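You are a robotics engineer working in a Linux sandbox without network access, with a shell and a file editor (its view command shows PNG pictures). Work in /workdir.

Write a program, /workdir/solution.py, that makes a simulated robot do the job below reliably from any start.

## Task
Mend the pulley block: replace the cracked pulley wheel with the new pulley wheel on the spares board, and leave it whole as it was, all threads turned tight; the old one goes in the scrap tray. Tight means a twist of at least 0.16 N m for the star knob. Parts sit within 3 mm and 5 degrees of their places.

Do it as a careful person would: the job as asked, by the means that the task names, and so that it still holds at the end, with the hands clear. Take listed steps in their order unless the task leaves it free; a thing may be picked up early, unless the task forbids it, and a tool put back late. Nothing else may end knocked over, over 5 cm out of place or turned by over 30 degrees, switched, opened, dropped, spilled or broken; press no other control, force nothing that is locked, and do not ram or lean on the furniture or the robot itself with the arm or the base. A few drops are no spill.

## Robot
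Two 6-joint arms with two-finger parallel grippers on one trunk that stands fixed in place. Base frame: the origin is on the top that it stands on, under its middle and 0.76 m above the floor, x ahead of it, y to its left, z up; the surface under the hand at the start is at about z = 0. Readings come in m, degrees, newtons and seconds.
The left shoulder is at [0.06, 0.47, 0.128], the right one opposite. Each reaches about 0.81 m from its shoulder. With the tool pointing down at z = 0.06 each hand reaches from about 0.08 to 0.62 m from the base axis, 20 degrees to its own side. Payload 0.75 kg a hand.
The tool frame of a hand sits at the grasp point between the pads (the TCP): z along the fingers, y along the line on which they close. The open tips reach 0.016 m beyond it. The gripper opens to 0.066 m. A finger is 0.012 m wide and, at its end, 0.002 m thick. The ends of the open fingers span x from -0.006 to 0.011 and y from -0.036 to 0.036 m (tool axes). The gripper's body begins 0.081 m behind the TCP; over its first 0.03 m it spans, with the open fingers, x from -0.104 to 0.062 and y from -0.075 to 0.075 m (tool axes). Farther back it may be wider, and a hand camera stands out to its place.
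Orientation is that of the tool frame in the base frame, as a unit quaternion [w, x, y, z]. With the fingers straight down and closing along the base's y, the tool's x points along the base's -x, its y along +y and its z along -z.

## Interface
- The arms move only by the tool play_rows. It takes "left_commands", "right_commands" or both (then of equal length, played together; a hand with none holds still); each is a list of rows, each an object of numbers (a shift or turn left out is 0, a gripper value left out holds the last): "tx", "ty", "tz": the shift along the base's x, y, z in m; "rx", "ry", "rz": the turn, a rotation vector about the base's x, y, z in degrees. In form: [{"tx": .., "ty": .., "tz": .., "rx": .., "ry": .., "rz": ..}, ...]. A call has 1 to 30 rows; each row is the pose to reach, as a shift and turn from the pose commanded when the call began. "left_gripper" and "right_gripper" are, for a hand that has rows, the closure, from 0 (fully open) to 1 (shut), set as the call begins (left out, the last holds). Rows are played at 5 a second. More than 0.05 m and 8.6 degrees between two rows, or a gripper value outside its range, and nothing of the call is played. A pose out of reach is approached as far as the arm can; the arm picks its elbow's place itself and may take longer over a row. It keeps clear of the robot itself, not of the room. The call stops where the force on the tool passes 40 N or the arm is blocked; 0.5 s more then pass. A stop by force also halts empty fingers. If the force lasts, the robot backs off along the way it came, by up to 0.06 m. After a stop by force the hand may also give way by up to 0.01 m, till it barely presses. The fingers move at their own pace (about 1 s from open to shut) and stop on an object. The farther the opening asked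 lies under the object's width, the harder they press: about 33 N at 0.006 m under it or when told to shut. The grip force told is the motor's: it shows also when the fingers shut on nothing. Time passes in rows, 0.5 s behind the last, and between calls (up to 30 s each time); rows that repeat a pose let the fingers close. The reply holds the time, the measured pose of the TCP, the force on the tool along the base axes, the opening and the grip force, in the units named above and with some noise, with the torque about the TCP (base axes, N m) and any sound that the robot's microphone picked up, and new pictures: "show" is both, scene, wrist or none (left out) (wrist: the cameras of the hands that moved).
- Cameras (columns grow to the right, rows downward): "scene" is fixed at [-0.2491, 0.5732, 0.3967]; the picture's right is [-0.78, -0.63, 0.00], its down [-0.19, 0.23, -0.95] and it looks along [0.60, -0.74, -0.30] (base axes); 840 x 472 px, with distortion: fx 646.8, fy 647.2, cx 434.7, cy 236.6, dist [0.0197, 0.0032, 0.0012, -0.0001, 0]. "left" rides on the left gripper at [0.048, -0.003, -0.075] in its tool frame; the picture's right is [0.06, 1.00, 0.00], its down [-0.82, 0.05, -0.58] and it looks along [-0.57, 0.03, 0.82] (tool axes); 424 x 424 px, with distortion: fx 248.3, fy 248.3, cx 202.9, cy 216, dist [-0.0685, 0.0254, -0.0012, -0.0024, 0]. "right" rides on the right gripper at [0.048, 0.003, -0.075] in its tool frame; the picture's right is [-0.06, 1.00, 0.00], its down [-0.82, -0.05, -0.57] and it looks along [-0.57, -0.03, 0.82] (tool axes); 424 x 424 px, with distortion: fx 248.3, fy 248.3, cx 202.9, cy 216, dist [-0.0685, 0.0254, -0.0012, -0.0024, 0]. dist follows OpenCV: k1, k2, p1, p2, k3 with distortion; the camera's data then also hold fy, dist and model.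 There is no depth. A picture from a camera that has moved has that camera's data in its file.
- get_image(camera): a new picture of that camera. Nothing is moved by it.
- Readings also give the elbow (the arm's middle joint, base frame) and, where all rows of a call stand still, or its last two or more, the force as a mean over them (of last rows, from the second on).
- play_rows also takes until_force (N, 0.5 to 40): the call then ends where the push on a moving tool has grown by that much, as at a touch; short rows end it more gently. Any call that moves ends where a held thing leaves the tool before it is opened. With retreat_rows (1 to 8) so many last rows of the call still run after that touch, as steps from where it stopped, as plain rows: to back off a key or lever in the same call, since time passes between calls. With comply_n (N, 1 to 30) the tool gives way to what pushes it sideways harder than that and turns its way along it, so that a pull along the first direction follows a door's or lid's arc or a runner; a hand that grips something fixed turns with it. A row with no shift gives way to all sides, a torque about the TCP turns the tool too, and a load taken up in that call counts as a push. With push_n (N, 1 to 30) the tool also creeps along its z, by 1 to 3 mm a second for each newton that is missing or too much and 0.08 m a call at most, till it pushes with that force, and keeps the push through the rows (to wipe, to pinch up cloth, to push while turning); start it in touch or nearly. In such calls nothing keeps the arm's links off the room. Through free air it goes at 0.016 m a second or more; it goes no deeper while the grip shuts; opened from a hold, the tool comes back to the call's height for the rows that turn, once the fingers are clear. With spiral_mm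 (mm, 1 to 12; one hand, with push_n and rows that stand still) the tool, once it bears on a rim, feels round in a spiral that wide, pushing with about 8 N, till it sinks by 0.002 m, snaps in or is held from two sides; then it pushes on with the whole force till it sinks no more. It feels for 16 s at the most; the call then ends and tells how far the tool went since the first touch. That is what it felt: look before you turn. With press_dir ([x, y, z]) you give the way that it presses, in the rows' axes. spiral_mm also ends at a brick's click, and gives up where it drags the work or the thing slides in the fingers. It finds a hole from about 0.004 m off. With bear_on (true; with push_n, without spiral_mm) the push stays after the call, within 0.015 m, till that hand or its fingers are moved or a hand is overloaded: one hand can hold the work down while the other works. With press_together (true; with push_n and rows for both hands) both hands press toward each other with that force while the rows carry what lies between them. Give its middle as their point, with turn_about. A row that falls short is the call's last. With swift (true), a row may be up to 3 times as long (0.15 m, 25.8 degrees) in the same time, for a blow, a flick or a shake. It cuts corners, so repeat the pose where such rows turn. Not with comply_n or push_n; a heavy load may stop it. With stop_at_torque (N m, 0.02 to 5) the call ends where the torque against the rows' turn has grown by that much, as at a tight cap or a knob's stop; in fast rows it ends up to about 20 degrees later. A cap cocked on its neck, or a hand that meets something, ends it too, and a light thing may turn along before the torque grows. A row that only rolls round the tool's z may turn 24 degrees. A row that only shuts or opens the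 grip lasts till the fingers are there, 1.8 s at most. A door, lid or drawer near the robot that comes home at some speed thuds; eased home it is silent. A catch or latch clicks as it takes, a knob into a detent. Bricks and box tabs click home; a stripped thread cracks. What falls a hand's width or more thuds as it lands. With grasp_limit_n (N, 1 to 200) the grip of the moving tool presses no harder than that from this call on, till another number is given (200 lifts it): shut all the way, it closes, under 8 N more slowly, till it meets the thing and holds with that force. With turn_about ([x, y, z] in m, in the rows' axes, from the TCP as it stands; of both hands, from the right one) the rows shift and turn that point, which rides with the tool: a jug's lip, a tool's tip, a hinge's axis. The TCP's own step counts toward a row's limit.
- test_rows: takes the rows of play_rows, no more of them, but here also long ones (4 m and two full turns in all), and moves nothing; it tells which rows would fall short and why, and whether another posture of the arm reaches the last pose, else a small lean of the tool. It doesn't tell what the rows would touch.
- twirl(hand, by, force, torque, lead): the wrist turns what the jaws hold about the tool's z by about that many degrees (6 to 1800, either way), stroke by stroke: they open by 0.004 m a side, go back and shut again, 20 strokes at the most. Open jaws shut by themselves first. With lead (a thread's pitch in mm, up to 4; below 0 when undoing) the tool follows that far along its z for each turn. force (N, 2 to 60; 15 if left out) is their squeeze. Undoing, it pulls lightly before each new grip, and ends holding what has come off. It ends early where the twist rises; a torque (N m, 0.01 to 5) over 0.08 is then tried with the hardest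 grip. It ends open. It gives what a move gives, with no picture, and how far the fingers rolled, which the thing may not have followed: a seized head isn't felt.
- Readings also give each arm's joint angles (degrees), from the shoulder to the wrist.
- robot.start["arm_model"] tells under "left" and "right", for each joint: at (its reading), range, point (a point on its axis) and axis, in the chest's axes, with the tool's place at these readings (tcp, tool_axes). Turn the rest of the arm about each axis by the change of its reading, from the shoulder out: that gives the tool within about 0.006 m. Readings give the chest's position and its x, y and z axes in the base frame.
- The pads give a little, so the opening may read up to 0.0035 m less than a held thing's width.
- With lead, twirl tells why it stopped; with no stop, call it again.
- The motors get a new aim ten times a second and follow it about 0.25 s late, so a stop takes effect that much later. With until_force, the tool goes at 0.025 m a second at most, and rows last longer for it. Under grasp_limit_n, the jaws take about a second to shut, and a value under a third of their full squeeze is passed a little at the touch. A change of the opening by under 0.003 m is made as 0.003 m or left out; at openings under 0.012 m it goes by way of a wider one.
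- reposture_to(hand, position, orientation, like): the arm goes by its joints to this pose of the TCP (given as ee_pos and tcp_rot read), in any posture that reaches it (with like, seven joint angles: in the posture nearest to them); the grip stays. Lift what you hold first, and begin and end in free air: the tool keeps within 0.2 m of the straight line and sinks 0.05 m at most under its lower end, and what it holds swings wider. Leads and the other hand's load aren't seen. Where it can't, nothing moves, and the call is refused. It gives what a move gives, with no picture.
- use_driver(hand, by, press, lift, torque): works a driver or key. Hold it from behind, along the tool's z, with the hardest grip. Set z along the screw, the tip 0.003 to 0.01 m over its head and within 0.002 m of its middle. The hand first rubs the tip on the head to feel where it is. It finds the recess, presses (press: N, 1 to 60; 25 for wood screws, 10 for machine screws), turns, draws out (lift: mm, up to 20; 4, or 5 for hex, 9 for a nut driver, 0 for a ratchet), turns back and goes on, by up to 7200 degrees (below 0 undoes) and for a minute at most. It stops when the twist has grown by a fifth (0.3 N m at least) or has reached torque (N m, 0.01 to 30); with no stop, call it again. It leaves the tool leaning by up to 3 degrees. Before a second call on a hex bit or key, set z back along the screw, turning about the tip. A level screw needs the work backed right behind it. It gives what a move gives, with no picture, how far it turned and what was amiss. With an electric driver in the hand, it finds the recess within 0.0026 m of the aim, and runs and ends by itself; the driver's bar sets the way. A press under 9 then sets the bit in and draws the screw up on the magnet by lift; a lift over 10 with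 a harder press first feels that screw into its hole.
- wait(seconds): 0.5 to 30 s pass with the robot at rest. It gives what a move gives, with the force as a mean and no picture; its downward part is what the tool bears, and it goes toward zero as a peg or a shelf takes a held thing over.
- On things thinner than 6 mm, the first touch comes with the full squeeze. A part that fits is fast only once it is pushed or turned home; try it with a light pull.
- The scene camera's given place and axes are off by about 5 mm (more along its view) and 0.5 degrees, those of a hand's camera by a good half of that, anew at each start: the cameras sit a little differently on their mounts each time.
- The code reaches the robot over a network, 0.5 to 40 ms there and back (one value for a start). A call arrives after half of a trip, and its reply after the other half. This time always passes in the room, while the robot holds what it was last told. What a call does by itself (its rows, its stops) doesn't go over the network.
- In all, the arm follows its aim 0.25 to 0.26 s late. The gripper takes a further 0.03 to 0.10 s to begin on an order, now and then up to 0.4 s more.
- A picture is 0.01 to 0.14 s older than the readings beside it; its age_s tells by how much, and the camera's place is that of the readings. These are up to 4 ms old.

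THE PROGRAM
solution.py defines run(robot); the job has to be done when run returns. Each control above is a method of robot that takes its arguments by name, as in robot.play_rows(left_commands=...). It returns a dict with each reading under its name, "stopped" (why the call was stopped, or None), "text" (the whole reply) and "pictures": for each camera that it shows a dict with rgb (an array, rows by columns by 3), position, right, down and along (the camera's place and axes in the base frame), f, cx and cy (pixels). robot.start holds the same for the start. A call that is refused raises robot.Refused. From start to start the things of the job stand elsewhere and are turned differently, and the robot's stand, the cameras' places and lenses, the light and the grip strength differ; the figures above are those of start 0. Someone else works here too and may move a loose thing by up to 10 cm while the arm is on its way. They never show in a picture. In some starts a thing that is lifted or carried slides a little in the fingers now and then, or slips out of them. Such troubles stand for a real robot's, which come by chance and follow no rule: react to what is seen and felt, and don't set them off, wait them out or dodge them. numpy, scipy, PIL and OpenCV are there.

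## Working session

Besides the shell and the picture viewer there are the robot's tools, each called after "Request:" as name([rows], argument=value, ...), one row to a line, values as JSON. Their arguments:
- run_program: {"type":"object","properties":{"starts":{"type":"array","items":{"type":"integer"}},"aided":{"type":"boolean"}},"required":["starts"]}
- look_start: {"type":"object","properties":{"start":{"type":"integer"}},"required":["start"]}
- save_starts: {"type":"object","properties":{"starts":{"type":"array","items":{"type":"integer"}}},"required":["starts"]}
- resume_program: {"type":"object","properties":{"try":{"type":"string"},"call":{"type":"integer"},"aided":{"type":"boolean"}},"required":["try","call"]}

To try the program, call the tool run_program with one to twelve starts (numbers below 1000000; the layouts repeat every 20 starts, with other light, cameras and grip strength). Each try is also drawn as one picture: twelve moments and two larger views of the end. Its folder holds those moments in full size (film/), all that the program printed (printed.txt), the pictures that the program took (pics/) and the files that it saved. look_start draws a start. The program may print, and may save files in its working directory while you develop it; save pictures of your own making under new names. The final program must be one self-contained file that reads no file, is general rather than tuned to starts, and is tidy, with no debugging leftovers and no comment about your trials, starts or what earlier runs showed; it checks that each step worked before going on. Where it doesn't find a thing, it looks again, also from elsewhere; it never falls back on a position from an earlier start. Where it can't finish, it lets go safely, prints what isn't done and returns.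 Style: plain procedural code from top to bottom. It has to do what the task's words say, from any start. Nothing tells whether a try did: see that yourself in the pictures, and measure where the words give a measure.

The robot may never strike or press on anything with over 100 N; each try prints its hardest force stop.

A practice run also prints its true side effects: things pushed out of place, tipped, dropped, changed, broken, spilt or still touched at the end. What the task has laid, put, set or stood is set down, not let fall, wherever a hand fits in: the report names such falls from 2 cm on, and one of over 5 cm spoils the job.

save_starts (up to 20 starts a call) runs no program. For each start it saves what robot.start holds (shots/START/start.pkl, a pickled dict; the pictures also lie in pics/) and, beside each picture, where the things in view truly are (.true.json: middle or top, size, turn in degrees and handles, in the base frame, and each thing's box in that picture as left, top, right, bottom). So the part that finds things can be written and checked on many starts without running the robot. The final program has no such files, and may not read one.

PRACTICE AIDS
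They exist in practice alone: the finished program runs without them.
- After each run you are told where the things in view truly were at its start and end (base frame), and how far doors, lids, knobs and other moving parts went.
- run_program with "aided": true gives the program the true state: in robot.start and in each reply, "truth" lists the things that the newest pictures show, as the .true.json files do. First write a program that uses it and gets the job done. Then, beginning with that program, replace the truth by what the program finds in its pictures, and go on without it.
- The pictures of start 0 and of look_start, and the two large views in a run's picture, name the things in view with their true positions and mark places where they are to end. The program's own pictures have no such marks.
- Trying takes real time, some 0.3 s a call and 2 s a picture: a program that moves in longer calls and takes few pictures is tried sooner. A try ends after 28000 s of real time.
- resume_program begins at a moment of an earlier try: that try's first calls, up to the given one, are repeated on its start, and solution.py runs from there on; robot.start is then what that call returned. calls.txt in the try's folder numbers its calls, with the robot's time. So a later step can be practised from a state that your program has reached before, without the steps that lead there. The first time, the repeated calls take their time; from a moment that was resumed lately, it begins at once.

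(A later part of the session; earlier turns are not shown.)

Request:
run_program(starts=[103,104,105,106,107,108,109,110,111,112,113,114], aided=true)

```text
start 103: the program ran to its end; ended at 1541 s after 706 calls; force stops 0; side effects: none; picture: runs/026_start103/film.png
truly, at the start (base frame, m): pulley bracket middle [0.181, -0.086, 0.038], turned -59.0 degrees; pulley wheel middle [0.155, -0.043, 0.031], turned -59.0 degrees; nylon washer middle [0.155, -0.043, 0.062], turned -59.0 degrees; pulley wheel middle [0.227, -0.423, 0.016], turned 87.0 degrees; nylon washer middle [0.207, -0.128, 0.062], turned -59.0 degrees; cover plate middle [0.181, -0.086, 0.054], turned -59.0 degrees; star knob middle [0.155, -0.043, 0.079], turned -59.0 degrees; star knob middle [0.207, -0.128, 0.079], turned -59.0 degrees; cracked pulley wheel middle [0.207, -0.128, 0.031], turned -59.0 degrees; scrap top [0.196, 0.152, 0.004], turned -61.0 degrees; scrap tray middle [0.196, 0.152, 0.016], turned -61.0 degrees; pulley block leaflet middle [0.509, -0.087, 0.133], turned -97.0 degrees; table box left latch middle [0.287, -0.527, 0.119], turned to 148.0 degrees (shut 0.0, open 150.0); spares board middle [0.301, -0.429, 0.011], turned -109.0 degrees; tee shirt middle [0.486, 0.36, 0.022], its own corners (two of the hem, then the upper outer ends) [[0.741, 0.246, 0.003], [0.74, 0.409, 0.009], [0.396, 0.455, 0.035], [0.385, 0.253, 0.046]], the middle of its top edge [0.265, 0.364, 0.008], 34% lying open
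truly, at the end (base frame, m): pulley bracket middle [0.174, -0.094, 0.038], turned -57.0 degrees; pulley wheel middle [0.147, -0.052, 0.031], turned -57.0 degrees; nylon washer middle [0.147, -0.052, 0.062], turned -57.0 degrees; pulley wheel middle [0.201, -0.136, 0.031], turned 143.0 degrees; nylon washer middle [0.2, -0.136, 0.062], turned -58.0 degrees; cover plate middle [0.173, -0.093, 0.054], turned -57.0 degrees; star knob middle [0.147, -0.052, 0.079], turned 134.0 degrees; star knob middle [0.201, -0.136, 0.079], turned -159.0 degrees; cracked pulley wheel middle [0.193, 0.137, 0.014], turned -102.0 degrees; scrap top [0.196, 0.152, 0.004], turned -61.0 degrees; spares board middle [0.301, -0.429, 0.011], turned -109.0 degrees; table box left latch middle [0.287, -0.527, 0.119], turned to 148.0 degrees (shut 0.0, open 150.0); pulley block leaflet middle [0.509, -0.087, 0.133], turned -97.0 degrees; tee shirt middle [0.486, 0.36, 0.022], its own corners (two of the hem, then the upper outer ends) [[0.741, 0.246, 0.003], [0.74, 0.409, 0.009], [0.396, 0.455, 0.035], [0.385, 0.253, 0.046]], the middle of its top edge [0.265, 0.364, 0.008], 34% lying open; shorts middle [0.489, 0.559, 0.01], its own corners (two of the hem, then the upper outer ends) [[0.227, 0.656, 0.002], [0.277, 0.425, 0.002], [0.742, 0.488, 0.014], [0.687, 0.686, 0.002]], the middle of its top edge [0.722, 0.57, 0.006], 49% lying open; sports vest middle [0.47, 0.657, 0.037], its own corners (two of the hem, then the upper outer ends) [[0.264, 0.697, 0.002], [0.693, 0.634, 0.009], [0.563, 0.665, 0.041], [0.338, 0.698, 0.04]], the middle of its top edge [0.446, 0.671, 0.072], 30% lying open
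truly, parts that move: table box left latch turns from 0 (shut) to 150 (open) degrees: 148 at the start, 148 to 148 on the way, 148 at the end
                                                                                                                                                                                                                                                                                                                                                                                                                                                                                                                                                                                                                                                                                                                                                                                                                                                                                                                                                                                                                                                                                                                                                                                                                                                                                                                                                                                                                                                                                                                                                                                                                                                                                                                                                                                                                                                                                                                                                                                                                                                                                                                                                                                                                                                                                                                                                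                                                                                                                                     
done The pulley block is mended, and the cracked wheel lies in the scrap tray.
calls 706 real 1059 sim 1540.9

start 104: the program ran to its end; ended at 1459 s after 677 calls; force stops 0; side effects: none; picture: runs/026_start104/film.png
truly, at the start (base frame, m): pulley bracket middle [0.388, -0.184, 0.038], turned -103.0 degrees; brass spacer middle [0.399, -0.135, 0.046], turned -103.0 degrees; pulley wheel middle [0.399, -0.135, 0.031], turned -103.0 degrees; nylon washer middle [0.399, -0.135, 0.062], turned -103.0 degrees; brass spacer middle [0.376, -0.233, 0.046], turned -103.0 degrees; pulley wheel middle [0.375, -0.456, 0.019], turned 115.0 degrees; nylon washer middle [0.376, -0.233, 0.062], turned -103.0 degrees; cover plate middle [0.388, -0.184, 0.054], turned -103.0 degrees; star knob middle [0.399, -0.135, 0.079], turned -103.0 degrees; star knob middle [0.376, -0.233, 0.079], turned -103.0 degrees; cracked pulley wheel middle [0.376, -0.233, 0.031], turned -103.0 degrees; scrap top [0.275, 0.108, 0.004], turned -90.0 degrees; scrap tray middle [0.275, 0.108, 0.016], turned -90.0 degrees; table box left latch middle [0.337, -0.527, 0.119], turned to 148.0 degrees (shut 0.0, open 150.0); pulley block leaflet middle [0.59, -0.085, 0.133], turned -85.0 degrees; spares board middle [0.351, -0.415, 0.011], turned -99.0 degrees
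truly, at the end (base frame, m): pulley bracket middle [0.376, -0.187, 0.038], turned -102.0 degrees; brass spacer middle [0.386, -0.138, 0.046], turned -101.0 degrees; pulley wheel middle [0.386, -0.138, 0.031], turned -101.0 degrees; nylon washer middle [0.387, -0.138, 0.062], turned -101.0 degrees; brass spacer middle [0.366, -0.236, 0.046], turned -101.0 degrees; pulley wheel middle [0.366, -0.236, 0.031], turned 108.0 degrees; nylon washer middle [0.367, -0.236, 0.062], turned -101.0 degrees; cover plate middle [0.376, -0.187, 0.054], turned -101.0 degrees; star knob middle [0.386, -0.138, 0.079], turned 130.0 degrees; star knob middle [0.366, -0.236, 0.079], turned 117.0 degrees; cracked pulley wheel middle [0.268, 0.092, 0.014], turned -110.0 degrees; scrap top [0.275, 0.108, 0.004], turned -90.0 degrees; spares board middle [0.351, -0.415, 0.011], turned -99.0 degrees; table box left latch middle [0.337, -0.527, 0.119], turned to 148.0 degrees (shut 0.0, open 150.0); pulley block leaflet middle [0.59, -0.085, 0.133], turned -85.0 degrees; tee shirt middle [0.536, 0.36, 0.022], its own corners (two of the hem, then the upper outer ends) [[0.791, 0.246, 0.003], [0.791, 0.408, 0.009], [0.446, 0.455, 0.035], [0.435, 0.253, 0.046]], the middle of its top edge [0.315, 0.364, 0.008], 34% lying open
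truly, parts that move: table box left latch turns from 0 (shut) to 150 (open) degrees: 148 at the start, 148 to 148 on the way, 148 at the end; table box carry handle turns from 0 (shut) to 92 (open) degrees: -0 at the start, -0 to -0 on the way, -0 at the end
                                                                                                                                                                                                                                                                                                                                                                                                                                                                                                                                                                                                                                                                                                                                                                                                                                                                                                                                                                                                                                                                                                                                                                                                                                                                                                                                                                                                                                                                                                                                                                                                                                                                                                                                                                                                                                                                                                                                                                                                                                                                                                                                                                                                                          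                                                                                                                                                                                                                                                           
done The pulley block is mended, and the cracked wheel lies in the scrap tray.
calls 677 real 1046 sim 1459.3

start 105: the program ran to its end; ended at 1448 s after 692 calls; force stops 0; side effects: none; picture: runs/026_start105/film.png
truly, at the start (base frame, m): pulley bracket middle [0.311, -0.174, 0.038], turned -104.0 degrees; pulley wheel middle [0.323, -0.125, 0.031], turned -104.0 degrees; nylon washer middle [0.323, -0.125, 0.062], turned -104.0 degrees; pulley wheel middle [0.376, -0.47, 0.019], turned 84.0 degrees; nylon washer middle [0.299, -0.222, 0.062], turned -104.0 degrees; cover plate middle [0.311, -0.174, 0.054], turned -104.0 degrees; star knob middle [0.323, -0.125, 0.079], turned -104.0 degrees; star knob middle [0.299, -0.222, 0.079], turned -104.0 degrees; cracked pulley wheel middle [0.299, -0.222, 0.031], turned -104.0 degrees; scrap top [0.284, 0.083, 0.004], turned -88.0 degrees; table box left latch middle [0.337, -0.577, 0.119], turned to 148.0 degrees (shut 0.0, open 150.0); scrap tray middle [0.284, 0.083, 0.016], turned -88.0 degrees; spares board middle [0.312, -0.437, 0.011], turned -83.0 degrees; pulley block leaflet middle [0.565, -0.066, 0.133], turned -94.0 degrees; storage box middle [0.34, -0.75, 0.08], turned -89.0 degrees; tee shirt middle [0.536, 0.31, 0.022], its own corners (two of the hem, then the upper outer ends) [[0.791, 0.196, 0.003], [0.79, 0.359, 0.009], [0.446, 0.405, 0.035], [0.435, 0.203, 0.046]], the middle of its top edge [0.315, 0.314, 0.008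], 34% lying open
truly, at the end (base frame, m): pulley bracket middle [0.301, -0.177, 0.038], turned -106.0 degrees; pulley wheel middle [0.315, -0.13, 0.031], turned -106.0 degrees; nylon washer middle [0.314, -0.129, 0.062], turned -105.0 degrees; pulley wheel middle [0.287, -0.225, 0.031], turned 55.0 degrees; nylon washer middle [0.287, -0.225, 0.062], turned -106.0 degrees; cover plate middle [0.301, -0.177, 0.054], turned -106.0 degrees; star knob middle [0.315, -0.129, 0.079], turned 124.0 degrees; star knob middle [0.287, -0.226, 0.079], turned 120.0 degrees; cracked pulley wheel middle [0.277, 0.07, 0.014], turned -113.0 degrees; scrap top [0.284, 0.083, 0.004], turned -88.0 degrees; spares board middle [0.312, -0.437, 0.011], turned -83.0 degrees; pulley block leaflet middle [0.565, -0.066, 0.133], turned -94.0 degrees; table box left latch middle [0.337, -0.577, 0.119], turned to 148.0 degrees (shut 0.0, open 150.0); shorts middle [0.539, 0.509, 0.01], its own corners (two of the hem, then the upper outer ends) [[0.277, 0.606, 0.002], [0.327, 0.375, 0.002], [0.792, 0.438, 0.014], [0.737, 0.636, 0.002]], the middle of its top edge [0.772, 0.52, 0.006], 49% lying open; tee shirt middle [0.536, 0.31, 0.022], its own corners (two of the hem, then the upper outer ends) [[0.791, 0.196, 0.003], [0.79, 0.359, 0.009], [0.446, 0.405, 0.035], [0.435, 0.203, 0.046]], the middle of its top edge [0.315, 0.314, 0.008], 34% lying open; sports vest middle [0.52, 0.607, 0.037], its own corners (two of the hem, then the upper outer ends) [[0.314, 0.647, 0.002], [0.743, 0.584, 0.009], [0.613, 0.615, 0.041], [0.388, 0.648, 0.04]], the middle of its top edge [0.496, 0.621, 0.072], 30% lying open
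truly, parts that move: table box left latch turns from 0 (shut) to 150 (open) degrees: 148 at the start, 148 to 148 on the way, 148 at the end
                                                                                                                                                                                                                                                                                                                                                                                                                                                                                                                                                                                                                                                                                                                                                                                                                                                                                                                                                                                                                                                                                                                                                                                                                                                                                                                                                                                                                                                                                                                                                                                                                                                                                                                                                                                                                                                                                                                                                                                                                                                                                                                                                                                                                                                                                                                                                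                                                                                                                                     
done The pulley block is mended, and the cracked wheel lies in the scrap tray.
calls 692 real 1013 sim 1448.3

start 106: the program ran to its end; ended at 1381 s after 655 calls; force stops 0; side effects: none; picture: runs/026_start106/film.png
truly, at the start (base frame, m): pulley bracket middle [0.273, -0.113, 0.038], turned -93.0 degrees; pulley wheel middle [0.276, -0.063, 0.031], turned -93.0 degrees; nylon washer middle [0.276, -0.063, 0.062], turned -93.0 degrees; pulley wheel middle [0.202, -0.331, 0.018], turned 160.0 degrees; nylon washer middle [0.27, -0.163, 0.062], turned -93.0 degrees; cover plate middle [0.273, -0.113, 0.054], turned -93.0 degrees; star knob middle [0.276, -0.063, 0.079], turned -93.0 degrees; star knob middle [0.27, -0.163, 0.079], turned -93.0 degrees; cracked pulley wheel middle [0.27, -0.163, 0.031], turned -93.0 degrees; scrap top [0.196, 0.154, 0.004], turned -83.0 degrees; pulley block leaflet middle [0.508, -0.008, 0.133], turned -107.0 degrees; scrap tray middle [0.196, 0.154, 0.016], turned -83.0 degrees; spares board middle [0.268, -0.385, 0.011], turned -85.0 degrees; tee shirt middle [0.486, 0.36, 0.022], its own corners (two of the hem, then the upper outer ends) [[0.741, 0.246, 0.003], [0.74, 0.409, 0.009], [0.396, 0.455, 0.035], [0.385, 0.253, 0.046]], the middle of its top edge [0.265, 0.364, 0.008], 34% lying open
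truly, at the end (base frame, m): pulley bracket middle [0.266, -0.118, 0.038], turned -94.0 degrees; pulley wheel middle [0.27, -0.068, 0.031], turned -94.0 degrees; nylon washer middle [0.27, -0.068, 0.062], turned -96.0 degrees; pulley wheel middle [0.263, -0.167, 0.031], turned 175.0 degrees; nylon washer middle [0.263, -0.167, 0.062], turned -95.0 degrees; cover plate middle [0.266, -0.117, 0.054], turned -94.0 degrees; star knob middle [0.27, -0.068, 0.079], turned 143.0 degrees; star knob middle [0.263, -0.167, 0.079], turned 137.0 degrees; cracked pulley wheel middle [0.192, 0.14, 0.014], turned -103.0 degrees; scrap top [0.196, 0.154, 0.004], turned -83.0 degrees; spares board middle [0.268, -0.385, 0.011], turned -85.0 degrees; tee shirt middle [0.486, 0.36, 0.022], its own corners (two of the hem, then the upper outer ends) [[0.741, 0.246, 0.003], [0.74, 0.409, 0.009], [0.396, 0.455, 0.035], [0.385, 0.253, 0.046]], the middle of its top edge [0.265, 0.364, 0.008], 34% lying open; pulley block leaflet middle [0.508, -0.008, 0.133], turned -107.0 degrees; shorts middle [0.489, 0.559, 0.01], its own corners (two of the hem, then the upper outer ends) [[0.227, 0.656, 0.002], [0.277, 0.425, 0.002], [0.742, 0.488, 0.014], [0.687, 0.686, 0.002]], the middle of its top edge [0.722, 0.57, 0.006], 49% lying open; sports vest middle [0.47, 0.657, 0.037], its own corners (two of the hem, then the upper outer ends) [[0.264, 0.697, 0.002], [0.693, 0.634, 0.009], [0.563, 0.665, 0.041], [0.338, 0.698, 0.04]], the middle of its top edge [0.446, 0.671, 0.072], 30% lying open; scrap tray middle [0.196, 0.154, 0.016], turned -83.0 degrees
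truly, parts that move: table box left latch turns from 0 (shut) to 150 (open) degrees: 148 at the start, 148 to 148 on the way, 148 at the end
                                                                                                                                                                                                                                                                                                                                                                                                                                                                                                                                                                                                                                                                                                                                                                                                                                                                                                                                                                                                                                                                                                                                                                                                                                                                                                                                                                                                                                                                                                                                                                                                                                                                                                                                                                                                                                                                                                                                                                                                                                                                                                                                                                                                                                                                                                                                                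                                                                                                                                      
done The pulley block is mended, and the cracked wheel lies in the scrap tray.
calls 655 real 991 sim 1381.5

start 107: the program ran to its end; ended at 1642 s after 734 calls; force stops 1, the hardest at 40 N; side effects: box was pushed out of place; picture: runs/026_start107/film.png
truly, at the start (base frame, m): pulley bracket middle [0.253, -0.234, 0.038], turned -109.0 degrees; pulley wheel middle [0.27, -0.187, 0.031], turned -109.0 degrees; nylon washer middle [0.27, -0.187, 0.062], turned -109.0 degrees; pulley wheel middle [0.289, -0.507, 0.017], turned 156.0 degrees; nylon washer middle [0.237, -0.282, 0.062], turned -109.0 degrees; cover plate middle [0.253, -0.234, 0.054], turned -109.0 degrees; star knob middle [0.27, -0.187, 0.079], turned -109.0 degrees; star knob middle [0.237, -0.282, 0.079], turned -109.0 degrees; cracked pulley wheel middle [0.237, -0.282, 0.031], turned -109.0 degrees; shorts middle [0.539, 0.509, 0.01], its own corners (two of the hem, then the upper outer ends) [[0.277, 0.606, 0.002], [0.327, 0.375, 0.002], [0.792, 0.438, 0.014], [0.737, 0.636, 0.002]], the middle of its top edge [0.772, 0.519, 0.006], 49% lying open; sports vest middle [0.52, 0.607, 0.037], its own corners (two of the hem, then the upper outer ends) [[0.314, 0.647, 0.002], [0.743, 0.584, 0.009], [0.614, 0.615, 0.041], [0.388, 0.648, 0.04]], the middle of its top edge [0.496, 0.621, 0.072], 30% lying open; table box left latch middle [0.337, -0.577, 0.119], turned to 148.0 degrees (shut 0.0, open 150.0); tee shirt middle [0.536, 0.31, 0.022], its own corners (two of the hem, then the upper outer ends) [[0.791, 0.196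, 0.003], [0.791, 0.358, 0.009], [0.446, 0.405, 0.035], [0.435, 0.203, 0.046]], the middle of its top edge [0.315, 0.314, 0.008], 34% lying open; spares board middle [0.296, -0.436, 0.011], turned -91.0 degrees; storage box middle [0.34, -0.75, 0.08], turned -89.0 degrees; pulley block leaflet middle [0.577, -0.185, 0.133], turned -106.0 degrees
truly, at the end (base frame, m): pulley bracket middle [0.241, -0.247, 0.038], turned -109.0 degrees; pulley wheel middle [0.258, -0.199, 0.031], turned -109.0 degrees; nylon washer middle [0.257, -0.199, 0.062], turned -108.0 degrees; pulley wheel middle [0.225, -0.293, 0.031], turned 100.0 degrees; nylon washer middle [0.225, -0.293, 0.062], turned -109.0 degrees; cover plate middle [0.241, -0.247, 0.054], turned -109.0 degrees; star knob middle [0.257, -0.199, 0.079], turned 139.0 degrees; star knob middle [0.225, -0.294, 0.079], turned 125.0 degrees; cracked pulley wheel middle [0.32, -0.012, 0.014], turned -120.0 degrees; shorts middle [0.539, 0.509, 0.01], its own corners (two of the hem, then the upper outer ends) [[0.277, 0.606, 0.002], [0.327, 0.375, 0.002], [0.792, 0.438, 0.014], [0.737, 0.636, 0.002]], the middle of its top edge [0.772, 0.519, 0.006], 49% lying open; sports vest middle [0.52, 0.607, 0.037], its own corners (two of the hem, then the upper outer ends) [[0.314, 0.647, 0.002], [0.743, 0.584, 0.009], [0.614, 0.615, 0.041], [0.388, 0.648, 0.04]], the middle of its top edge [0.496, 0.621, 0.072], 30% lying open; tee shirt middle [0.536, 0.31, 0.022], its own corners (two of the hem, then the upper outer ends) [[0.791, 0.196, 0.003], [0.791, 0.358, 0.009], [0.446, 0.405, 0.035], [0.435, 0.203, 0.046]], the middle of its top edge [0.315, 0.314, 0.008], 34% lying open; spares board middle [0.296, -0.436, 0.011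], turned -91.0 degrees; pulley block leaflet middle [0.577, -0.185, 0.133], turned -106.0 degrees; scrap tray middle [0.328, 0.001, 0.016], turned -89.0 degrees; table box left latch middle [0.363, -0.632, 0.119], turned to 150.0 degrees (shut 0.0, open 150.0)
truly, parts that move: table box left latch turns from 0 (shut) to 150 (open) degrees: 148 at the start, 148 to 150 on the way, 150 at the end; table box carry handle turns from 0 (shut) to 92 (open) degrees: -0 at the start, -0 to -0 on the way, -0 at the end
                                                                                                                                                                                                                                                                                                                                                                                                                                                                                                                                                                                                                                                                                                                                                                                                                                                                                                                                                                                                                                                                                                                                                                                                                                                                                                                                                                                                                                                                                                                                                                                                                                                                                                                                                                                                                                                                                                                                                    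                                                                                                                                                                                                                                                                                                                                                                                                                                                                                                                                 
done The pulley block is mended, and the cracked wheel lies in the scrap tray.
calls 734 real 1123 sim 1641.7

start 108: the program ran to its end; ended at 1567 s after 723 calls; force stops 0; side effects: none; picture: runs/026_start108/film.png
truly, at the start (base frame, m): pulley bracket middle [0.216, -0.08, 0.038], turned -134.0 degrees; brass spacer middle [0.25, -0.044, 0.046], turned -134.0 degrees; pulley wheel middle [0.25, -0.044, 0.031], turned -134.0 degrees; nylon washer middle [0.25, -0.044, 0.062], turned -134.0 degrees; brass spacer middle [0.181, -0.116, 0.046], turned -134.0 degrees; pulley wheel middle [0.221, -0.402, 0.019], turned 41.0 degrees; nylon washer middle [0.181, -0.116, 0.062], turned -134.0 degrees; cover plate middle [0.216, -0.08, 0.054], turned -134.0 degrees; star knob middle [0.25, -0.044, 0.079], turned -134.0 degrees; star knob middle [0.181, -0.116, 0.079], turned -134.0 degrees; cracked pulley wheel middle [0.181, -0.116, 0.031], turned -134.0 degrees; scrap top [0.232, 0.149, 0.004], turned -92.0 degrees; scrap tray middle [0.232, 0.149, 0.016], turned -92.0 degrees; table box left latch middle [0.287, -0.527, 0.119], turned to 148.0 degrees (shut 0.0, open 150.0); spares board middle [0.253, -0.378, 0.011], turned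 -99.0 degrees; pulley block leaflet middle [0.513, -0.175, 0.133], turned -102.0 degrees
truly, at the end (base frame, m): pulley bracket middle [0.213, -0.087, 0.038], turned -135.0 degrees; pulley wheel middle [0.248, -0.051, 0.031], turned -135.0 degrees; nylon washer middle [0.248, -0.052, 0.062], turned -135.0 degrees; brass spacer middle [0.178, -0.122, 0.046], turned -134.0 degrees; pulley wheel middle [0.178, -0.122, 0.031], turned 25.0 degrees; nylon washer middle [0.178, -0.122, 0.062], turned -135.0 degrees; cover plate middle [0.213, -0.087, 0.054], turned -134.0 degrees; star knob middle [0.248, -0.052, 0.079], turned 88.0 degrees; star knob middle [0.178, -0.123, 0.079], turned 93.0 degrees; scrap top [0.232, 0.149, 0.004], turned -92.0 degrees; pulley block leaflet middle [0.513, -0.175, 0.133], turned -102.0 degrees; spares board middle [0.252, -0.378, 0.011], turned -99.0 degrees; table box left latch middle [0.287, -0.527, 0.119], turned to 148.0 degrees (shut 0.0, open 150.0); tee shirt middle [0.486, 0.36, 0.022], its own corners (two of the hem, then the upper outer ends) [[0.741, 0.246, 0.003], [0.741, 0.408, 0.009], [0.396, 0.455, 0.035], [0.385, 0.253, 0.046]], the middle of its top edge [0.265, 0.364, 0.008], 34% lying open; shorts middle [0.489, 0.559, 0.01], its own corners (two of the hem, then the upper outer ends) [[0.227, 0.656, 0.002], [0.277, 0.425, 0.002], [0.742, 0.488, 0.014], [0.687, 0.686, 0.002]], the middle of its top edge [0.722, 0.569, 0.006], 49% lying open; scrap tray middle [0.232, 0.149, 0.016], turned -92.0 degrees
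truly, parts that move: table box left latch turns from 0 (shut) to 150 (open) degrees: 148 at the start, 148 to 148 on the way, 148 at the end
                                                                                                                                                                                                                                                                                                                                                                                                                                                                                                                                                                                                                                                                                                                                                                                                                                                                                                                                                                                                                                                                                                                                                                                                                                                                                                                                                                                                                                                                                                                                                                                                                                                                                                                                                                                                                                                                                                                                                                                                                                                                                                                                                                                                                                                                                                                                                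                                                                                                                                     
done The pulley block is mended, and the cracked wheel lies in the scrap tray.
calls 723 real 1085 sim 1567.4

start 109: the program ran to its end; ended at 1475 s after 686 calls; force stops 0; side effects: none; picture: runs/026_start109/film.png
truly, at the start (base frame, m): pulley bracket middle [0.258, -0.071, 0.038], turned -37.0 degrees; pulley wheel middle [0.218, -0.041, 0.031], turned -37.0 degrees; nylon washer middle [0.218, -0.041, 0.062], turned -37.0 degrees; pulley wheel middle [0.334, -0.416, 0.019], turned -175.0 degrees; nylon washer middle [0.298, -0.101, 0.062], turned -37.0 degrees; cover plate middle [0.258, -0.071, 0.054], turned -37.0 degrees; star knob middle [0.218, -0.041, 0.079], turned -37.0 degrees; star knob middle [0.298, -0.101, 0.079], turned -37.0 degrees; cracked pulley wheel middle [0.298, -0.101, 0.031], turned -37.0 degrees; scrap top [0.322, 0.128, 0.004], turned -93.0 degrees; scrap tray middle [0.322, 0.128, 0.016], turned -93.0 degrees; pulley block leaflet middle [0.569, -0.009, 0.133], turned -98.0 degrees; spares board middle [0.296, -0.392, 0.011], turned -107.0 degrees; table box left latch middle [0.337, -0.527, 0.119], turned to 148.0 degrees (shut 0.0, open 150.0); tee shirt middle [0.536, 0.36, 0.022], its own corners (two of the hem, then the upper outer ends) [[0.791, 0.246, 0.003], [0.791, 0.408, 0.009], [0.446, 0.455, 0.035], [0.435, 0.253, 0.046]], the middle of its top edge [0.315, 0.364, 0.008], 34% lying open
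truly, at the end (base frame, m): pulley bracket middle [0.258, -0.087, 0.038], turned -37.0 degrees; pulley wheel middle [0.217, -0.057, 0.031], turned -36.0 degrees; nylon washer middle [0.218, -0.057, 0.062], turned -37.0 degrees; pulley wheel middle [0.298, -0.117, 0.031], turned -136.0 degrees; nylon washer middle [0.298, -0.117, 0.062], turned -22.0 degrees; cover plate middle [0.258, -0.087, 0.054], turned -37.0 degrees; star knob middle [0.218, -0.057, 0.079], turned -157.0 degrees; star knob middle [0.298, -0.117, 0.079], turned -166.0 degrees; cracked pulley wheel middle [0.315, 0.115, 0.014], turned -114.0 degrees; scrap top [0.322, 0.128, 0.004], turned -93.0 degrees; spares board middle [0.296, -0.392, 0.011], turned -107.0 degrees; table box left latch middle [0.337, -0.527, 0.119], turned to 148.0 degrees (shut 0.0, open 150.0); tee shirt middle [0.536, 0.36, 0.022], its own corners (two of the hem, then the upper outer ends) [[0.791, 0.246, 0.003], [0.791, 0.408, 0.009], [0.446, 0.455, 0.035], [0.435, 0.253, 0.046]], the middle of its top edge [0.315, 0.364, 0.008], 34% lying open; pulley block leaflet middle [0.569, -0.009, 0.133], turned -98.0 degrees; shorts middle [0.539, 0.559, 0.01], its own corners (two of the hem, then the upper outer ends) [[0.277, 0.656, 0.002], [0.327, 0.425, 0.002], [0.792, 0.488, 0.014], [0.737, 0.686, 0.002]], the middle of its top edge [0.772, 0.569, 0.006], 49% lying open; scrap tray middle [0.322, 0.128, 0.016], turned -93.0 degrees
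truly, parts that move: table box left latch turns from 0 (shut) to 150 (open) degrees: 148 at the start, 148 to 148 on the way, 148 at the end; table box carry handle turns from 0 (shut) to 92 (open) degrees: -0 at the start, -0 to -0 on the way, -0 at the end
                                                                                                                                                                                                                                                                                                                                                                                                                                                                                                                                                                                                                                                                                                                                                                                                                                                                                                                                                                                                                                                                                                                                                                                                                                                                                                                                                                                                                                                                                                                                                                                                                                                                                                                                                                                                                                                                                                                                                                                                                                                                                                                                                                                                                          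                                                                                                                                                                                                                                                           
done The pulley block is mended, and the cracked wheel lies in the scrap tray.
calls 686 real 1023 sim 1475.4

start 110: the program ran to its end; ended at 1412 s after 674 calls; force stops 0; side effects: none; picture: runs/026_start110/film.png
truly, at the start (base frame, m): pulley bracket middle [0.313, -0.142, 0.038], turned -85.0 degrees; pulley wheel middle [0.309, -0.092, 0.031], turned -85.0 degrees; nylon washer middle [0.309, -0.092, 0.062], turned -85.0 degrees; pulley wheel middle [0.303, -0.434, 0.019], turned -35.0 degrees; nylon washer middle [0.317, -0.192, 0.062], turned -85.0 degrees; cover plate middle [0.313, -0.142, 0.054], turned -85.0 degrees; star knob middle [0.309, -0.092, 0.079], turned -85.0 degrees; star knob middle [0.317, -0.192, 0.079], turned -85.0 degrees; cracked pulley wheel middle [0.317, -0.192, 0.031], turned -85.0 degrees; scrap top [0.318, 0.128, 0.004], turned -121.0 degrees; table box left latch middle [0.337, -0.527, 0.119], turned to 148.0 degrees (shut 0.0, open 150.0); spares board middle [0.307, -0.382, 0.011], turned -108.0 degrees; tee shirt middle [0.536, 0.36, 0.022], its own corners (two of the hem, then the upper outer ends) [[0.791, 0.246, 0.003], [0.791, 0.408, 0.009], [0.446, 0.455, 0.035], [0.435, 0.253, 0.046]], the middle of its top edge [0.315, 0.364, 0.008], 34% lying open; shorts middle [0.539, 0.559, 0.01], its own corners (two of the hem, then the upper outer ends) [[0.277, 0.656, 0.002], [0.327, 0.425, 0.002], [0.792, 0.488, 0.014], [0.737, 0.686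, 0.002]], the middle of its top edge [0.772, 0.569, 0.006], 49% lying open; pulley block leaflet middle [0.571, -0.239, 0.133], turned -100.0 degrees; sports vest middle [0.52, 0.657, 0.037], its own corners (two of the hem, then the upper outer ends) [[0.314, 0.697, 0.002], [0.743, 0.634, 0.009], [0.614, 0.665, 0.041], [0.388, 0.698, 0.04]], the middle of its top edge [0.496, 0.671, 0.072], 30% lying open
truly, at the end (base frame, m): pulley bracket middle [0.306, -0.154, 0.038], turned -87.0 degrees; pulley wheel middle [0.304, -0.104, 0.031], turned -87.0 degrees; nylon washer middle [0.303, -0.104, 0.062], turned -86.0 degrees; pulley wheel middle [0.309, -0.204, 0.031], turned -23.0 degrees; nylon washer middle [0.309, -0.204, 0.062], turned -87.0 degrees; cover plate middle [0.306, -0.155, 0.054], turned -86.0 degrees; star knob middle [0.303, -0.104, 0.079], turned 69.0 degrees; star knob middle [0.309, -0.204, 0.079], turned 177.0 degrees; cracked pulley wheel middle [0.308, 0.11, 0.014], turned -113.0 degrees; scrap top [0.318, 0.127, 0.004], turned -120.0 degrees; spares board middle [0.307, -0.382, 0.011], turned -108.0 degrees; tee shirt middle [0.536, 0.36, 0.022], its own corners (two of the hem, then the upper outer ends) [[0.791, 0.246, 0.003], [0.791, 0.408, 0.009], [0.446, 0.455, 0.035], [0.435, 0.253, 0.046]], the middle of its top edge [0.315, 0.364, 0.008], 34% lying open; shorts middle [0.539, 0.559, 0.01], its own corners (two of the hem, then the upper outer ends) [[0.277, 0.656, 0.002], [0.327, 0.425, 0.002], [0.792, 0.488, 0.014], [0.737, 0.686, 0.002]], the middle of its top edge [0.772, 0.569, 0.006], 49% lying open; pulley block leaflet middle [0.571, -0.239, 0.133], turned -100.0 degrees; table box left latch middle [0.337, -0.527, 0.119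], turned to 148.0 degrees (shut 0.0, open 150.0); sports vest middle [0.52, 0.657, 0.037], its own corners (two of the hem, then the upper outer ends) [[0.314, 0.697, 0.002], [0.743, 0.634, 0.009], [0.614, 0.665, 0.041], [0.388, 0.698, 0.04]], the middle of its top edge [0.496, 0.671, 0.072], 30% lying open
truly, parts that move: table box left latch turns from 0 (shut) to 150 (open) degrees: 148 at the start, 148 to 148 on the way, 148 at the end
                                                                                                                                                                                                                                                                                                                                                                                                                                                                                                                                                                                                                                                                                                                                                                                                                                                                                                                                                                                                                                                                                                                                                                                                                                                                                                                                                                                                                                                                                                                                                                                                                                                                                                                                                                                                                                                                                                                                                                                                                          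                                                                                                                                                                                                                                                                                                                                                                                                                                                           
done The pulley block is mended, and the cracked wheel lies in the scrap tray.
calls 674 real 1011 sim 1411.9

start 111: the program ran to its end; ended at 1403 s after 664 calls; force stops 0; side effects: none; picture: runs/026_start111/film.png
truly, at the start (base frame, m): pulley bracket middle [0.286, -0.15, 0.038], turned -131.0 degrees; brass spacer middle [0.319, -0.112, 0.046], turned -131.0 degrees; pulley wheel middle [0.319, -0.112, 0.031], turned -131.0 degrees; nylon washer middle [0.319, -0.112, 0.062], turned -131.0 degrees; brass spacer middle [0.253, -0.188, 0.046], turned -131.0 degrees; pulley wheel middle [0.325, -0.383, 0.018], turned 16.0 degrees; nylon washer middle [0.253, -0.188, 0.062], turned -131.0 degrees; cover plate middle [0.286, -0.15, 0.054], turned -131.0 degrees; star knob middle [0.319, -0.112, 0.079], turned -131.0 degrees; star knob middle [0.253, -0.188, 0.079], turned -131.0 degrees; cracked pulley wheel middle [0.253, -0.188, 0.031], turned -131.0 degrees; scrap top [0.255, 0.085, 0.004], turned -77.0 degrees; table box left latch middle [0.337, -0.577, 0.119], turned to 148.0 degrees (shut 0.0, open 150.0); scrap tray middle [0.255, 0.085, 0.016], turned -77.0 degrees; spares board middle [0.307, -0.444, 0.011], turned -111.0 degrees; pulley block leaflet middle [0.579, -0.183, 0.133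], turned -80.0 degrees
truly, at the end (base frame, m): pulley bracket middle [0.279, -0.158, 0.038], turned -131.0 degrees; brass spacer middle [0.312, -0.12, 0.046], turned -131.0 degrees; pulley wheel middle [0.312, -0.12, 0.031], turned -131.0 degrees; nylon washer middle [0.312, -0.12, 0.062], turned -130.0 degrees; brass spacer middle [0.246, -0.196, 0.046], turned -165.0 degrees; pulley wheel middle [0.246, -0.195, 0.031], turned -33.0 degrees; nylon washer middle [0.246, -0.195, 0.062], turned -131.0 degrees; cover plate middle [0.278, -0.158, 0.054], turned -131.0 degrees; star knob middle [0.312, -0.12, 0.079], turned 129.0 degrees; star knob middle [0.246, -0.196, 0.079], turned 139.0 degrees; cracked pulley wheel middle [0.249, 0.071, 0.014], turned -109.0 degrees; scrap top [0.255, 0.085, 0.004], turned -77.0 degrees; spares board middle [0.307, -0.444, 0.011], turned -111.0 degrees; pulley block leaflet middle [0.579, -0.183, 0.133], turned -80.0 degrees; table box left latch middle [0.337, -0.577, 0.119], turned to 148.0 degrees (shut 0.0, open 150.0); shorts middle [0.539, 0.509, 0.01], its own corners (two of the hem, then the upper outer ends) [[0.277, 0.606, 0.002], [0.327, 0.375, 0.002], [0.792, 0.438, 0.014], [0.737, 0.636, 0.002]], the middle of its top edge [0.772, 0.52, 0.006], 49% lying open
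truly, parts that move: table box left latch turns from 0 (shut) to 150 (open) degrees: 148 at the start, 148 to 148 on the way, 148 at the end
                                                                                                                                                                                                                                                                                                                                                                                                                                                                                                                                                                                                                                                                                                                                                                                                                                                                                                                                                                                                                                                                                                                                                                                                                                                                                                                                                                                                                                                                                                                                                                                                                                                                                                                                                                                                                                                                                                                                                                                                                                                                                                                                                                                                                                                                                                                                                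                                                                                                                                     
done The pulley block is mended, and the cracked wheel lies in the scrap tray.
calls 664 real 1048 sim 1402.7

start 112: the program ran to its end; ended at 1413 s after 664 calls; force stops 0; side effects: none; picture: runs/026_start112/film.png
truly, at the start (base frame, m): pulley bracket middle [0.214, -0.17, 0.038], turned -61.0 degrees; pulley wheel middle [0.189, -0.126, 0.031], turned -61.0 degrees; nylon washer middle [0.189, -0.126, 0.062], turned -61.0 degrees; pulley wheel middle [0.233, -0.456, 0.019], turned -66.0 degrees; nylon washer middle [0.238, -0.213, 0.062], turned -61.0 degrees; cover plate middle [0.214, -0.17, 0.054], turned -61.0 degrees; star knob middle [0.189, -0.126, 0.079], turned -61.0 degrees; star knob middle [0.238, -0.213, 0.079], turned -61.0 degrees; cracked pulley wheel middle [0.238, -0.213, 0.031], turned -61.0 degrees; scrap top [0.207, 0.116, 0.004], turned -118.0 degrees; shorts middle [0.489, 0.509, 0.01], its own corners (two of the hem, then the upper outer ends) [[0.227, 0.606, 0.002], [0.277, 0.375, 0.002], [0.742, 0.438, 0.014], [0.687, 0.636, 0.002]], the middle of its top edge [0.722, 0.52, 0.006], 49% lying open; sports vest middle [0.47, 0.607, 0.037], its own corners (two of the hem, then the upper outer ends) [[0.264, 0.647, 0.002], [0.693, 0.584, 0.009], [0.563, 0.615, 0.041], [0.338, 0.648, 0.04]], the middle of its top edge [0.446, 0.621, 0.072], 30% lying open; tee shirt middle [0.486, 0.31, 0.022], its own corners (two of the hem, then the upper outer ends) [[0.741, 0.196, 0.003], [0.74, 0.359, 0.009], [0.396, 0.405, 0.035], [0.385, 0.203, 0.046]], the middle of its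 top edge [0.265, 0.314, 0.008], 34% lying open; table box left latch middle [0.287, -0.577, 0.119], turned to 148.0 degrees (shut 0.0, open 150.0); spares board middle [0.259, -0.486, 0.011], turned -101.0 degrees; storage box middle [0.29, -0.75, 0.08], turned -89.0 degrees
truly, at the end (base frame, m): pulley bracket middle [0.206, -0.178, 0.038], turned -60.0 degrees; pulley wheel middle [0.182, -0.135, 0.031], turned -61.0 degrees; nylon washer middle [0.181, -0.134, 0.062], turned -61.0 degrees; pulley wheel middle [0.231, -0.222, 0.031], turned 18.0 degrees; nylon washer middle [0.23, -0.222, 0.062], turned -60.0 degrees; cover plate middle [0.205, -0.179, 0.054], turned -60.0 degrees; star knob middle [0.181, -0.135, 0.079], turned -148.0 degrees; star knob middle [0.231, -0.222, 0.079], turned -166.0 degrees; cracked pulley wheel middle [0.203, 0.101, 0.014], turned -103.0 degrees; scrap top [0.207, 0.116, 0.004], turned -118.0 degrees; shorts middle [0.489, 0.509, 0.01], its own corners (two of the hem, then the upper outer ends) [[0.227, 0.606, 0.002], [0.277, 0.375, 0.002], [0.742, 0.438, 0.014], [0.687, 0.636, 0.002]], the middle of its top edge [0.722, 0.52, 0.006], 49% lying open; sports vest middle [0.47, 0.607, 0.037], its own corners (two of the hem, then the upper outer ends) [[0.264, 0.647, 0.002], [0.693, 0.584, 0.009], [0.563, 0.615, 0.041], [0.338, 0.648, 0.04]], the middle of its top edge [0.446, 0.621, 0.072], 30% lying open; tee shirt middle [0.486, 0.31, 0.022], its own corners (two of the hem, then the upper outer ends) [[0.741, 0.196, 0.003], [0.74, 0.359, 0.009], [0.396, 0.405, 0.035], [0.385, 0.203, 0.046]], the middle of its top edge [0.265, 0.314, 0.008], 34% lying open; pulley block leaflet middle [0.461, -0.066, 0.133], turned -96.0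 degrees; spares board middle [0.26, -0.487, 0.011], turned -101.0 degrees; table box left latch middle [0.287, -0.577, 0.119], turned to 148.0 degrees (shut 0.0, open 150.0)
truly, parts that move: table box left latch turns from 0 (shut) to 150 (open) degrees: 148 at the start, 148 to 148 on the way, 148 at the end
                                                                                                                                                                                                                                                                                                                                                                                                                                                                                                                                                                                                                                                                                                                                                                                                                                                                                                                                                                                                                                                                                                                                                                                                                                                                                                                                                                                                                                                                                                                                                                                                                                                                                                                                                                                                                                                                                                                                                                                                                                                                                                                                                                 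                                                                                                                                                                                                                                                                                                                    
done The pulley block is mended, and the cracked wheel lies in the scrap tray.
calls 664 real 1001 sim 1412.6

start 113: the program ran to its end; ended at 1371 s after 648 calls; force stops 0; side effects: none; picture: runs/026_start113/film.png
truly, at the start (base frame, m): pulley bracket middle [0.236, -0.102, 0.038], turned -140.0 degrees; brass spacer middle [0.274, -0.07, 0.046], turned -140.0 degrees; pulley wheel middle [0.274, -0.07, 0.031], turned -140.0 degrees; nylon washer middle [0.274, -0.07, 0.062], turned -140.0 degrees; brass spacer middle [0.197, -0.134, 0.046], turned -140.0 degrees; pulley wheel middle [0.245, -0.382, 0.019], turned 0.0 degrees; nylon washer middle [0.197, -0.134, 0.062], turned -140.0 degrees; cover plate middle [0.236, -0.102, 0.054], turned -140.0 degrees; star knob middle [0.274, -0.07, 0.079], turned -140.0 degrees; star knob middle [0.197, -0.134, 0.079], turned -140.0 degrees; cracked pulley wheel middle [0.197, -0.134, 0.031], turned -140.0 degrees; scrap top [0.267, 0.137, 0.004], turned -97.0 degrees; scrap tray middle [0.267, 0.137, 0.016], turned -97.0 degrees; pulley block leaflet middle [0.522, -0.103, 0.133], turned -83.0 degrees; spares board middle [0.254, -0.347, 0.011], turned -106.0 degrees; table box left latch middle [0.287, -0.527, 0.119], turned to 148.0 degrees (shut 0.0, open 150.0)
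truly, at the end (base frame, m): pulley bracket middle [0.23, -0.115, 0.038], turned -139.0 degrees; brass spacer middle [0.268, -0.082, 0.046], turned -139.0 degrees; pulley wheel middle [0.268, -0.082, 0.031], turned -139.0 degrees; nylon washer middle [0.267, -0.082, 0.062], turned -139.0 degrees; brass spacer middle [0.192, -0.148, 0.046], turned -138.0 degrees; pulley wheel middle [0.192, -0.147, 0.031], turned -51.0 degrees; nylon washer middle [0.192, -0.147, 0.062], turned -138.0 degrees; cover plate middle [0.229, -0.115, 0.054], turned -139.0 degrees; star knob middle [0.267, -0.082, 0.079], turned 78.0 degrees; star knob middle [0.192, -0.148, 0.079], turned 83.0 degrees; cracked pulley wheel middle [0.265, 0.122, 0.014], turned -109.0 degrees; scrap top [0.267, 0.137, 0.004], turned -97.0 degrees; spares board middle [0.254, -0.347, 0.011], turned -106.0 degrees; pulley block leaflet middle [0.522, -0.103, 0.133], turned -83.0 degrees; table box left latch middle [0.287, -0.527, 0.119], turned to 148.0 degrees (shut 0.0, open 150.0); tee shirt middle [0.486, 0.36, 0.022], its own corners (two of the hem, then the upper outer ends) [[0.741, 0.246, 0.003], [0.741, 0.408, 0.009], [0.396, 0.455, 0.035], [0.385, 0.253, 0.046]], the middle of its top edge [0.265, 0.364, 0.008], 34% lying open
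truly, parts that move: table box left latch turns from 0 (shut) to 150 (open) degrees: 148 at the start, 148 to 148 on the way, 148 at the end
                                                                                                                                                                                                                                                                                                                                                                                                                                                                                                                                                                                                                                                                                                                                                                                                                                                                                                                                                                                                                                                                                                                                                                                                                                                                                                                                                                                                                                                                                                                                                                                                                                                                                                                                                                                                                                                                                                                                                                                                                                                                                                                                                                                                                                                                                                                                                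                                                                                                                                     
done The pulley block is mended, and the cracked wheel lies in the scrap tray.
calls 648 real 1007 sim 1370.6

start 114: the program ran to its end; ended at 1468 s after 673 calls; force stops 0; side effects: none; picture: runs/026_start114/film.png
truly, at the start (base frame, m): pulley bracket middle [0.312, -0.175, 0.038], turned -114.0 degrees; brass spacer middle [0.332, -0.13, 0.046], turned -114.0 degrees; pulley wheel middle [0.332, -0.13, 0.031], turned -114.0 degrees; nylon washer middle [0.332, -0.13, 0.062], turned -114.0 degrees; brass spacer middle [0.292, -0.221, 0.046], turned -114.0 degrees; pulley wheel middle [0.238, -0.46, 0.017], turned -104.0 degrees; nylon washer middle [0.292, -0.221, 0.062], turned -114.0 degrees; cover plate middle [0.312, -0.175, 0.054], turned -114.0 degrees; star knob middle [0.332, -0.13, 0.079], turned -114.0 degrees; star knob middle [0.292, -0.221, 0.079], turned -114.0 degrees; cracked pulley wheel middle [0.292, -0.221, 0.031], turned -114.0 degrees; scrap top [0.243, 0.148, 0.004], turned -81.0 degrees; table box left latch middle [0.287, -0.527, 0.119], turned to 148.0 degrees (shut 0.0, open 150.0); scrap tray middle [0.243, 0.148, 0.016], turned -81.0 degrees; spares board middle [0.254, -0.394, 0.011], turned -93.0 degrees; pulley block leaflet middle [0.533, -0.178, 0.133], turned -93.0 degrees
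truly, at the end (base frame, m): pulley bracket middle [0.303, -0.18, 0.038], turned -113.0 degrees; brass spacer middle [0.323, -0.134, 0.046], turned -114.0 degrees; pulley wheel middle [0.323, -0.134, 0.031], turned -114.0 degrees; nylon washer middle [0.322, -0.134, 0.062], turned -113.0 degrees; brass spacer middle [0.283, -0.225, 0.046], turned -114.0 degrees; pulley wheel middle [0.283, -0.225, 0.031], turned -84.0 degrees; nylon washer middle [0.283, -0.225, 0.062], turned -113.0 degrees; cover plate middle [0.302, -0.18, 0.054], turned -114.0 degrees; star knob middle [0.323, -0.134, 0.079], turned 130.0 degrees; star knob middle [0.283, -0.226, 0.079], turned 126.0 degrees; cracked pulley wheel middle [0.238, 0.133, 0.014], turned -108.0 degrees; scrap top [0.243, 0.148, 0.004], turned -81.0 degrees; spares board middle [0.255, -0.394, 0.011], turned -93.0 degrees; pulley block leaflet middle [0.533, -0.178, 0.133], turned -93.0 degrees; table box left latch middle [0.287, -0.527, 0.119], turned to 148.8 degrees (shut 0.0, open 150.0); tee shirt middle [0.486, 0.36, 0.022], its own corners (two of the hem, then the upper outer ends) [[0.741, 0.246, 0.003], [0.741, 0.408, 0.009], [0.396, 0.455, 0.035], [0.385, 0.253, 0.046]], the middle of its top edge [0.265, 0.364, 0.008], 34% lying open
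truly, parts that move: table box left latch turns from 0 (shut) to 150 (open) degrees: 148 at the start, 148 to 148.8 on the way, 148.8 at the end
                                                                                                                                                                                                                                                                                                                                                                                                                                                                                                                                                                                                                                                                                                                                                                                                                                                                                                                                                                                                                                                                                                                                                                                                                                                                                                                                                                                                                                                                                                                                                                                                                                                                                                                                                                                                                                                                                                                                                                                                                                                                                                                                                                                                                                                                                                                                            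                                                                                                                                         
done The pulley block is mended, and the cracked wheel lies in the scrap tray.
calls 673 real 1049 sim 1467.9
```

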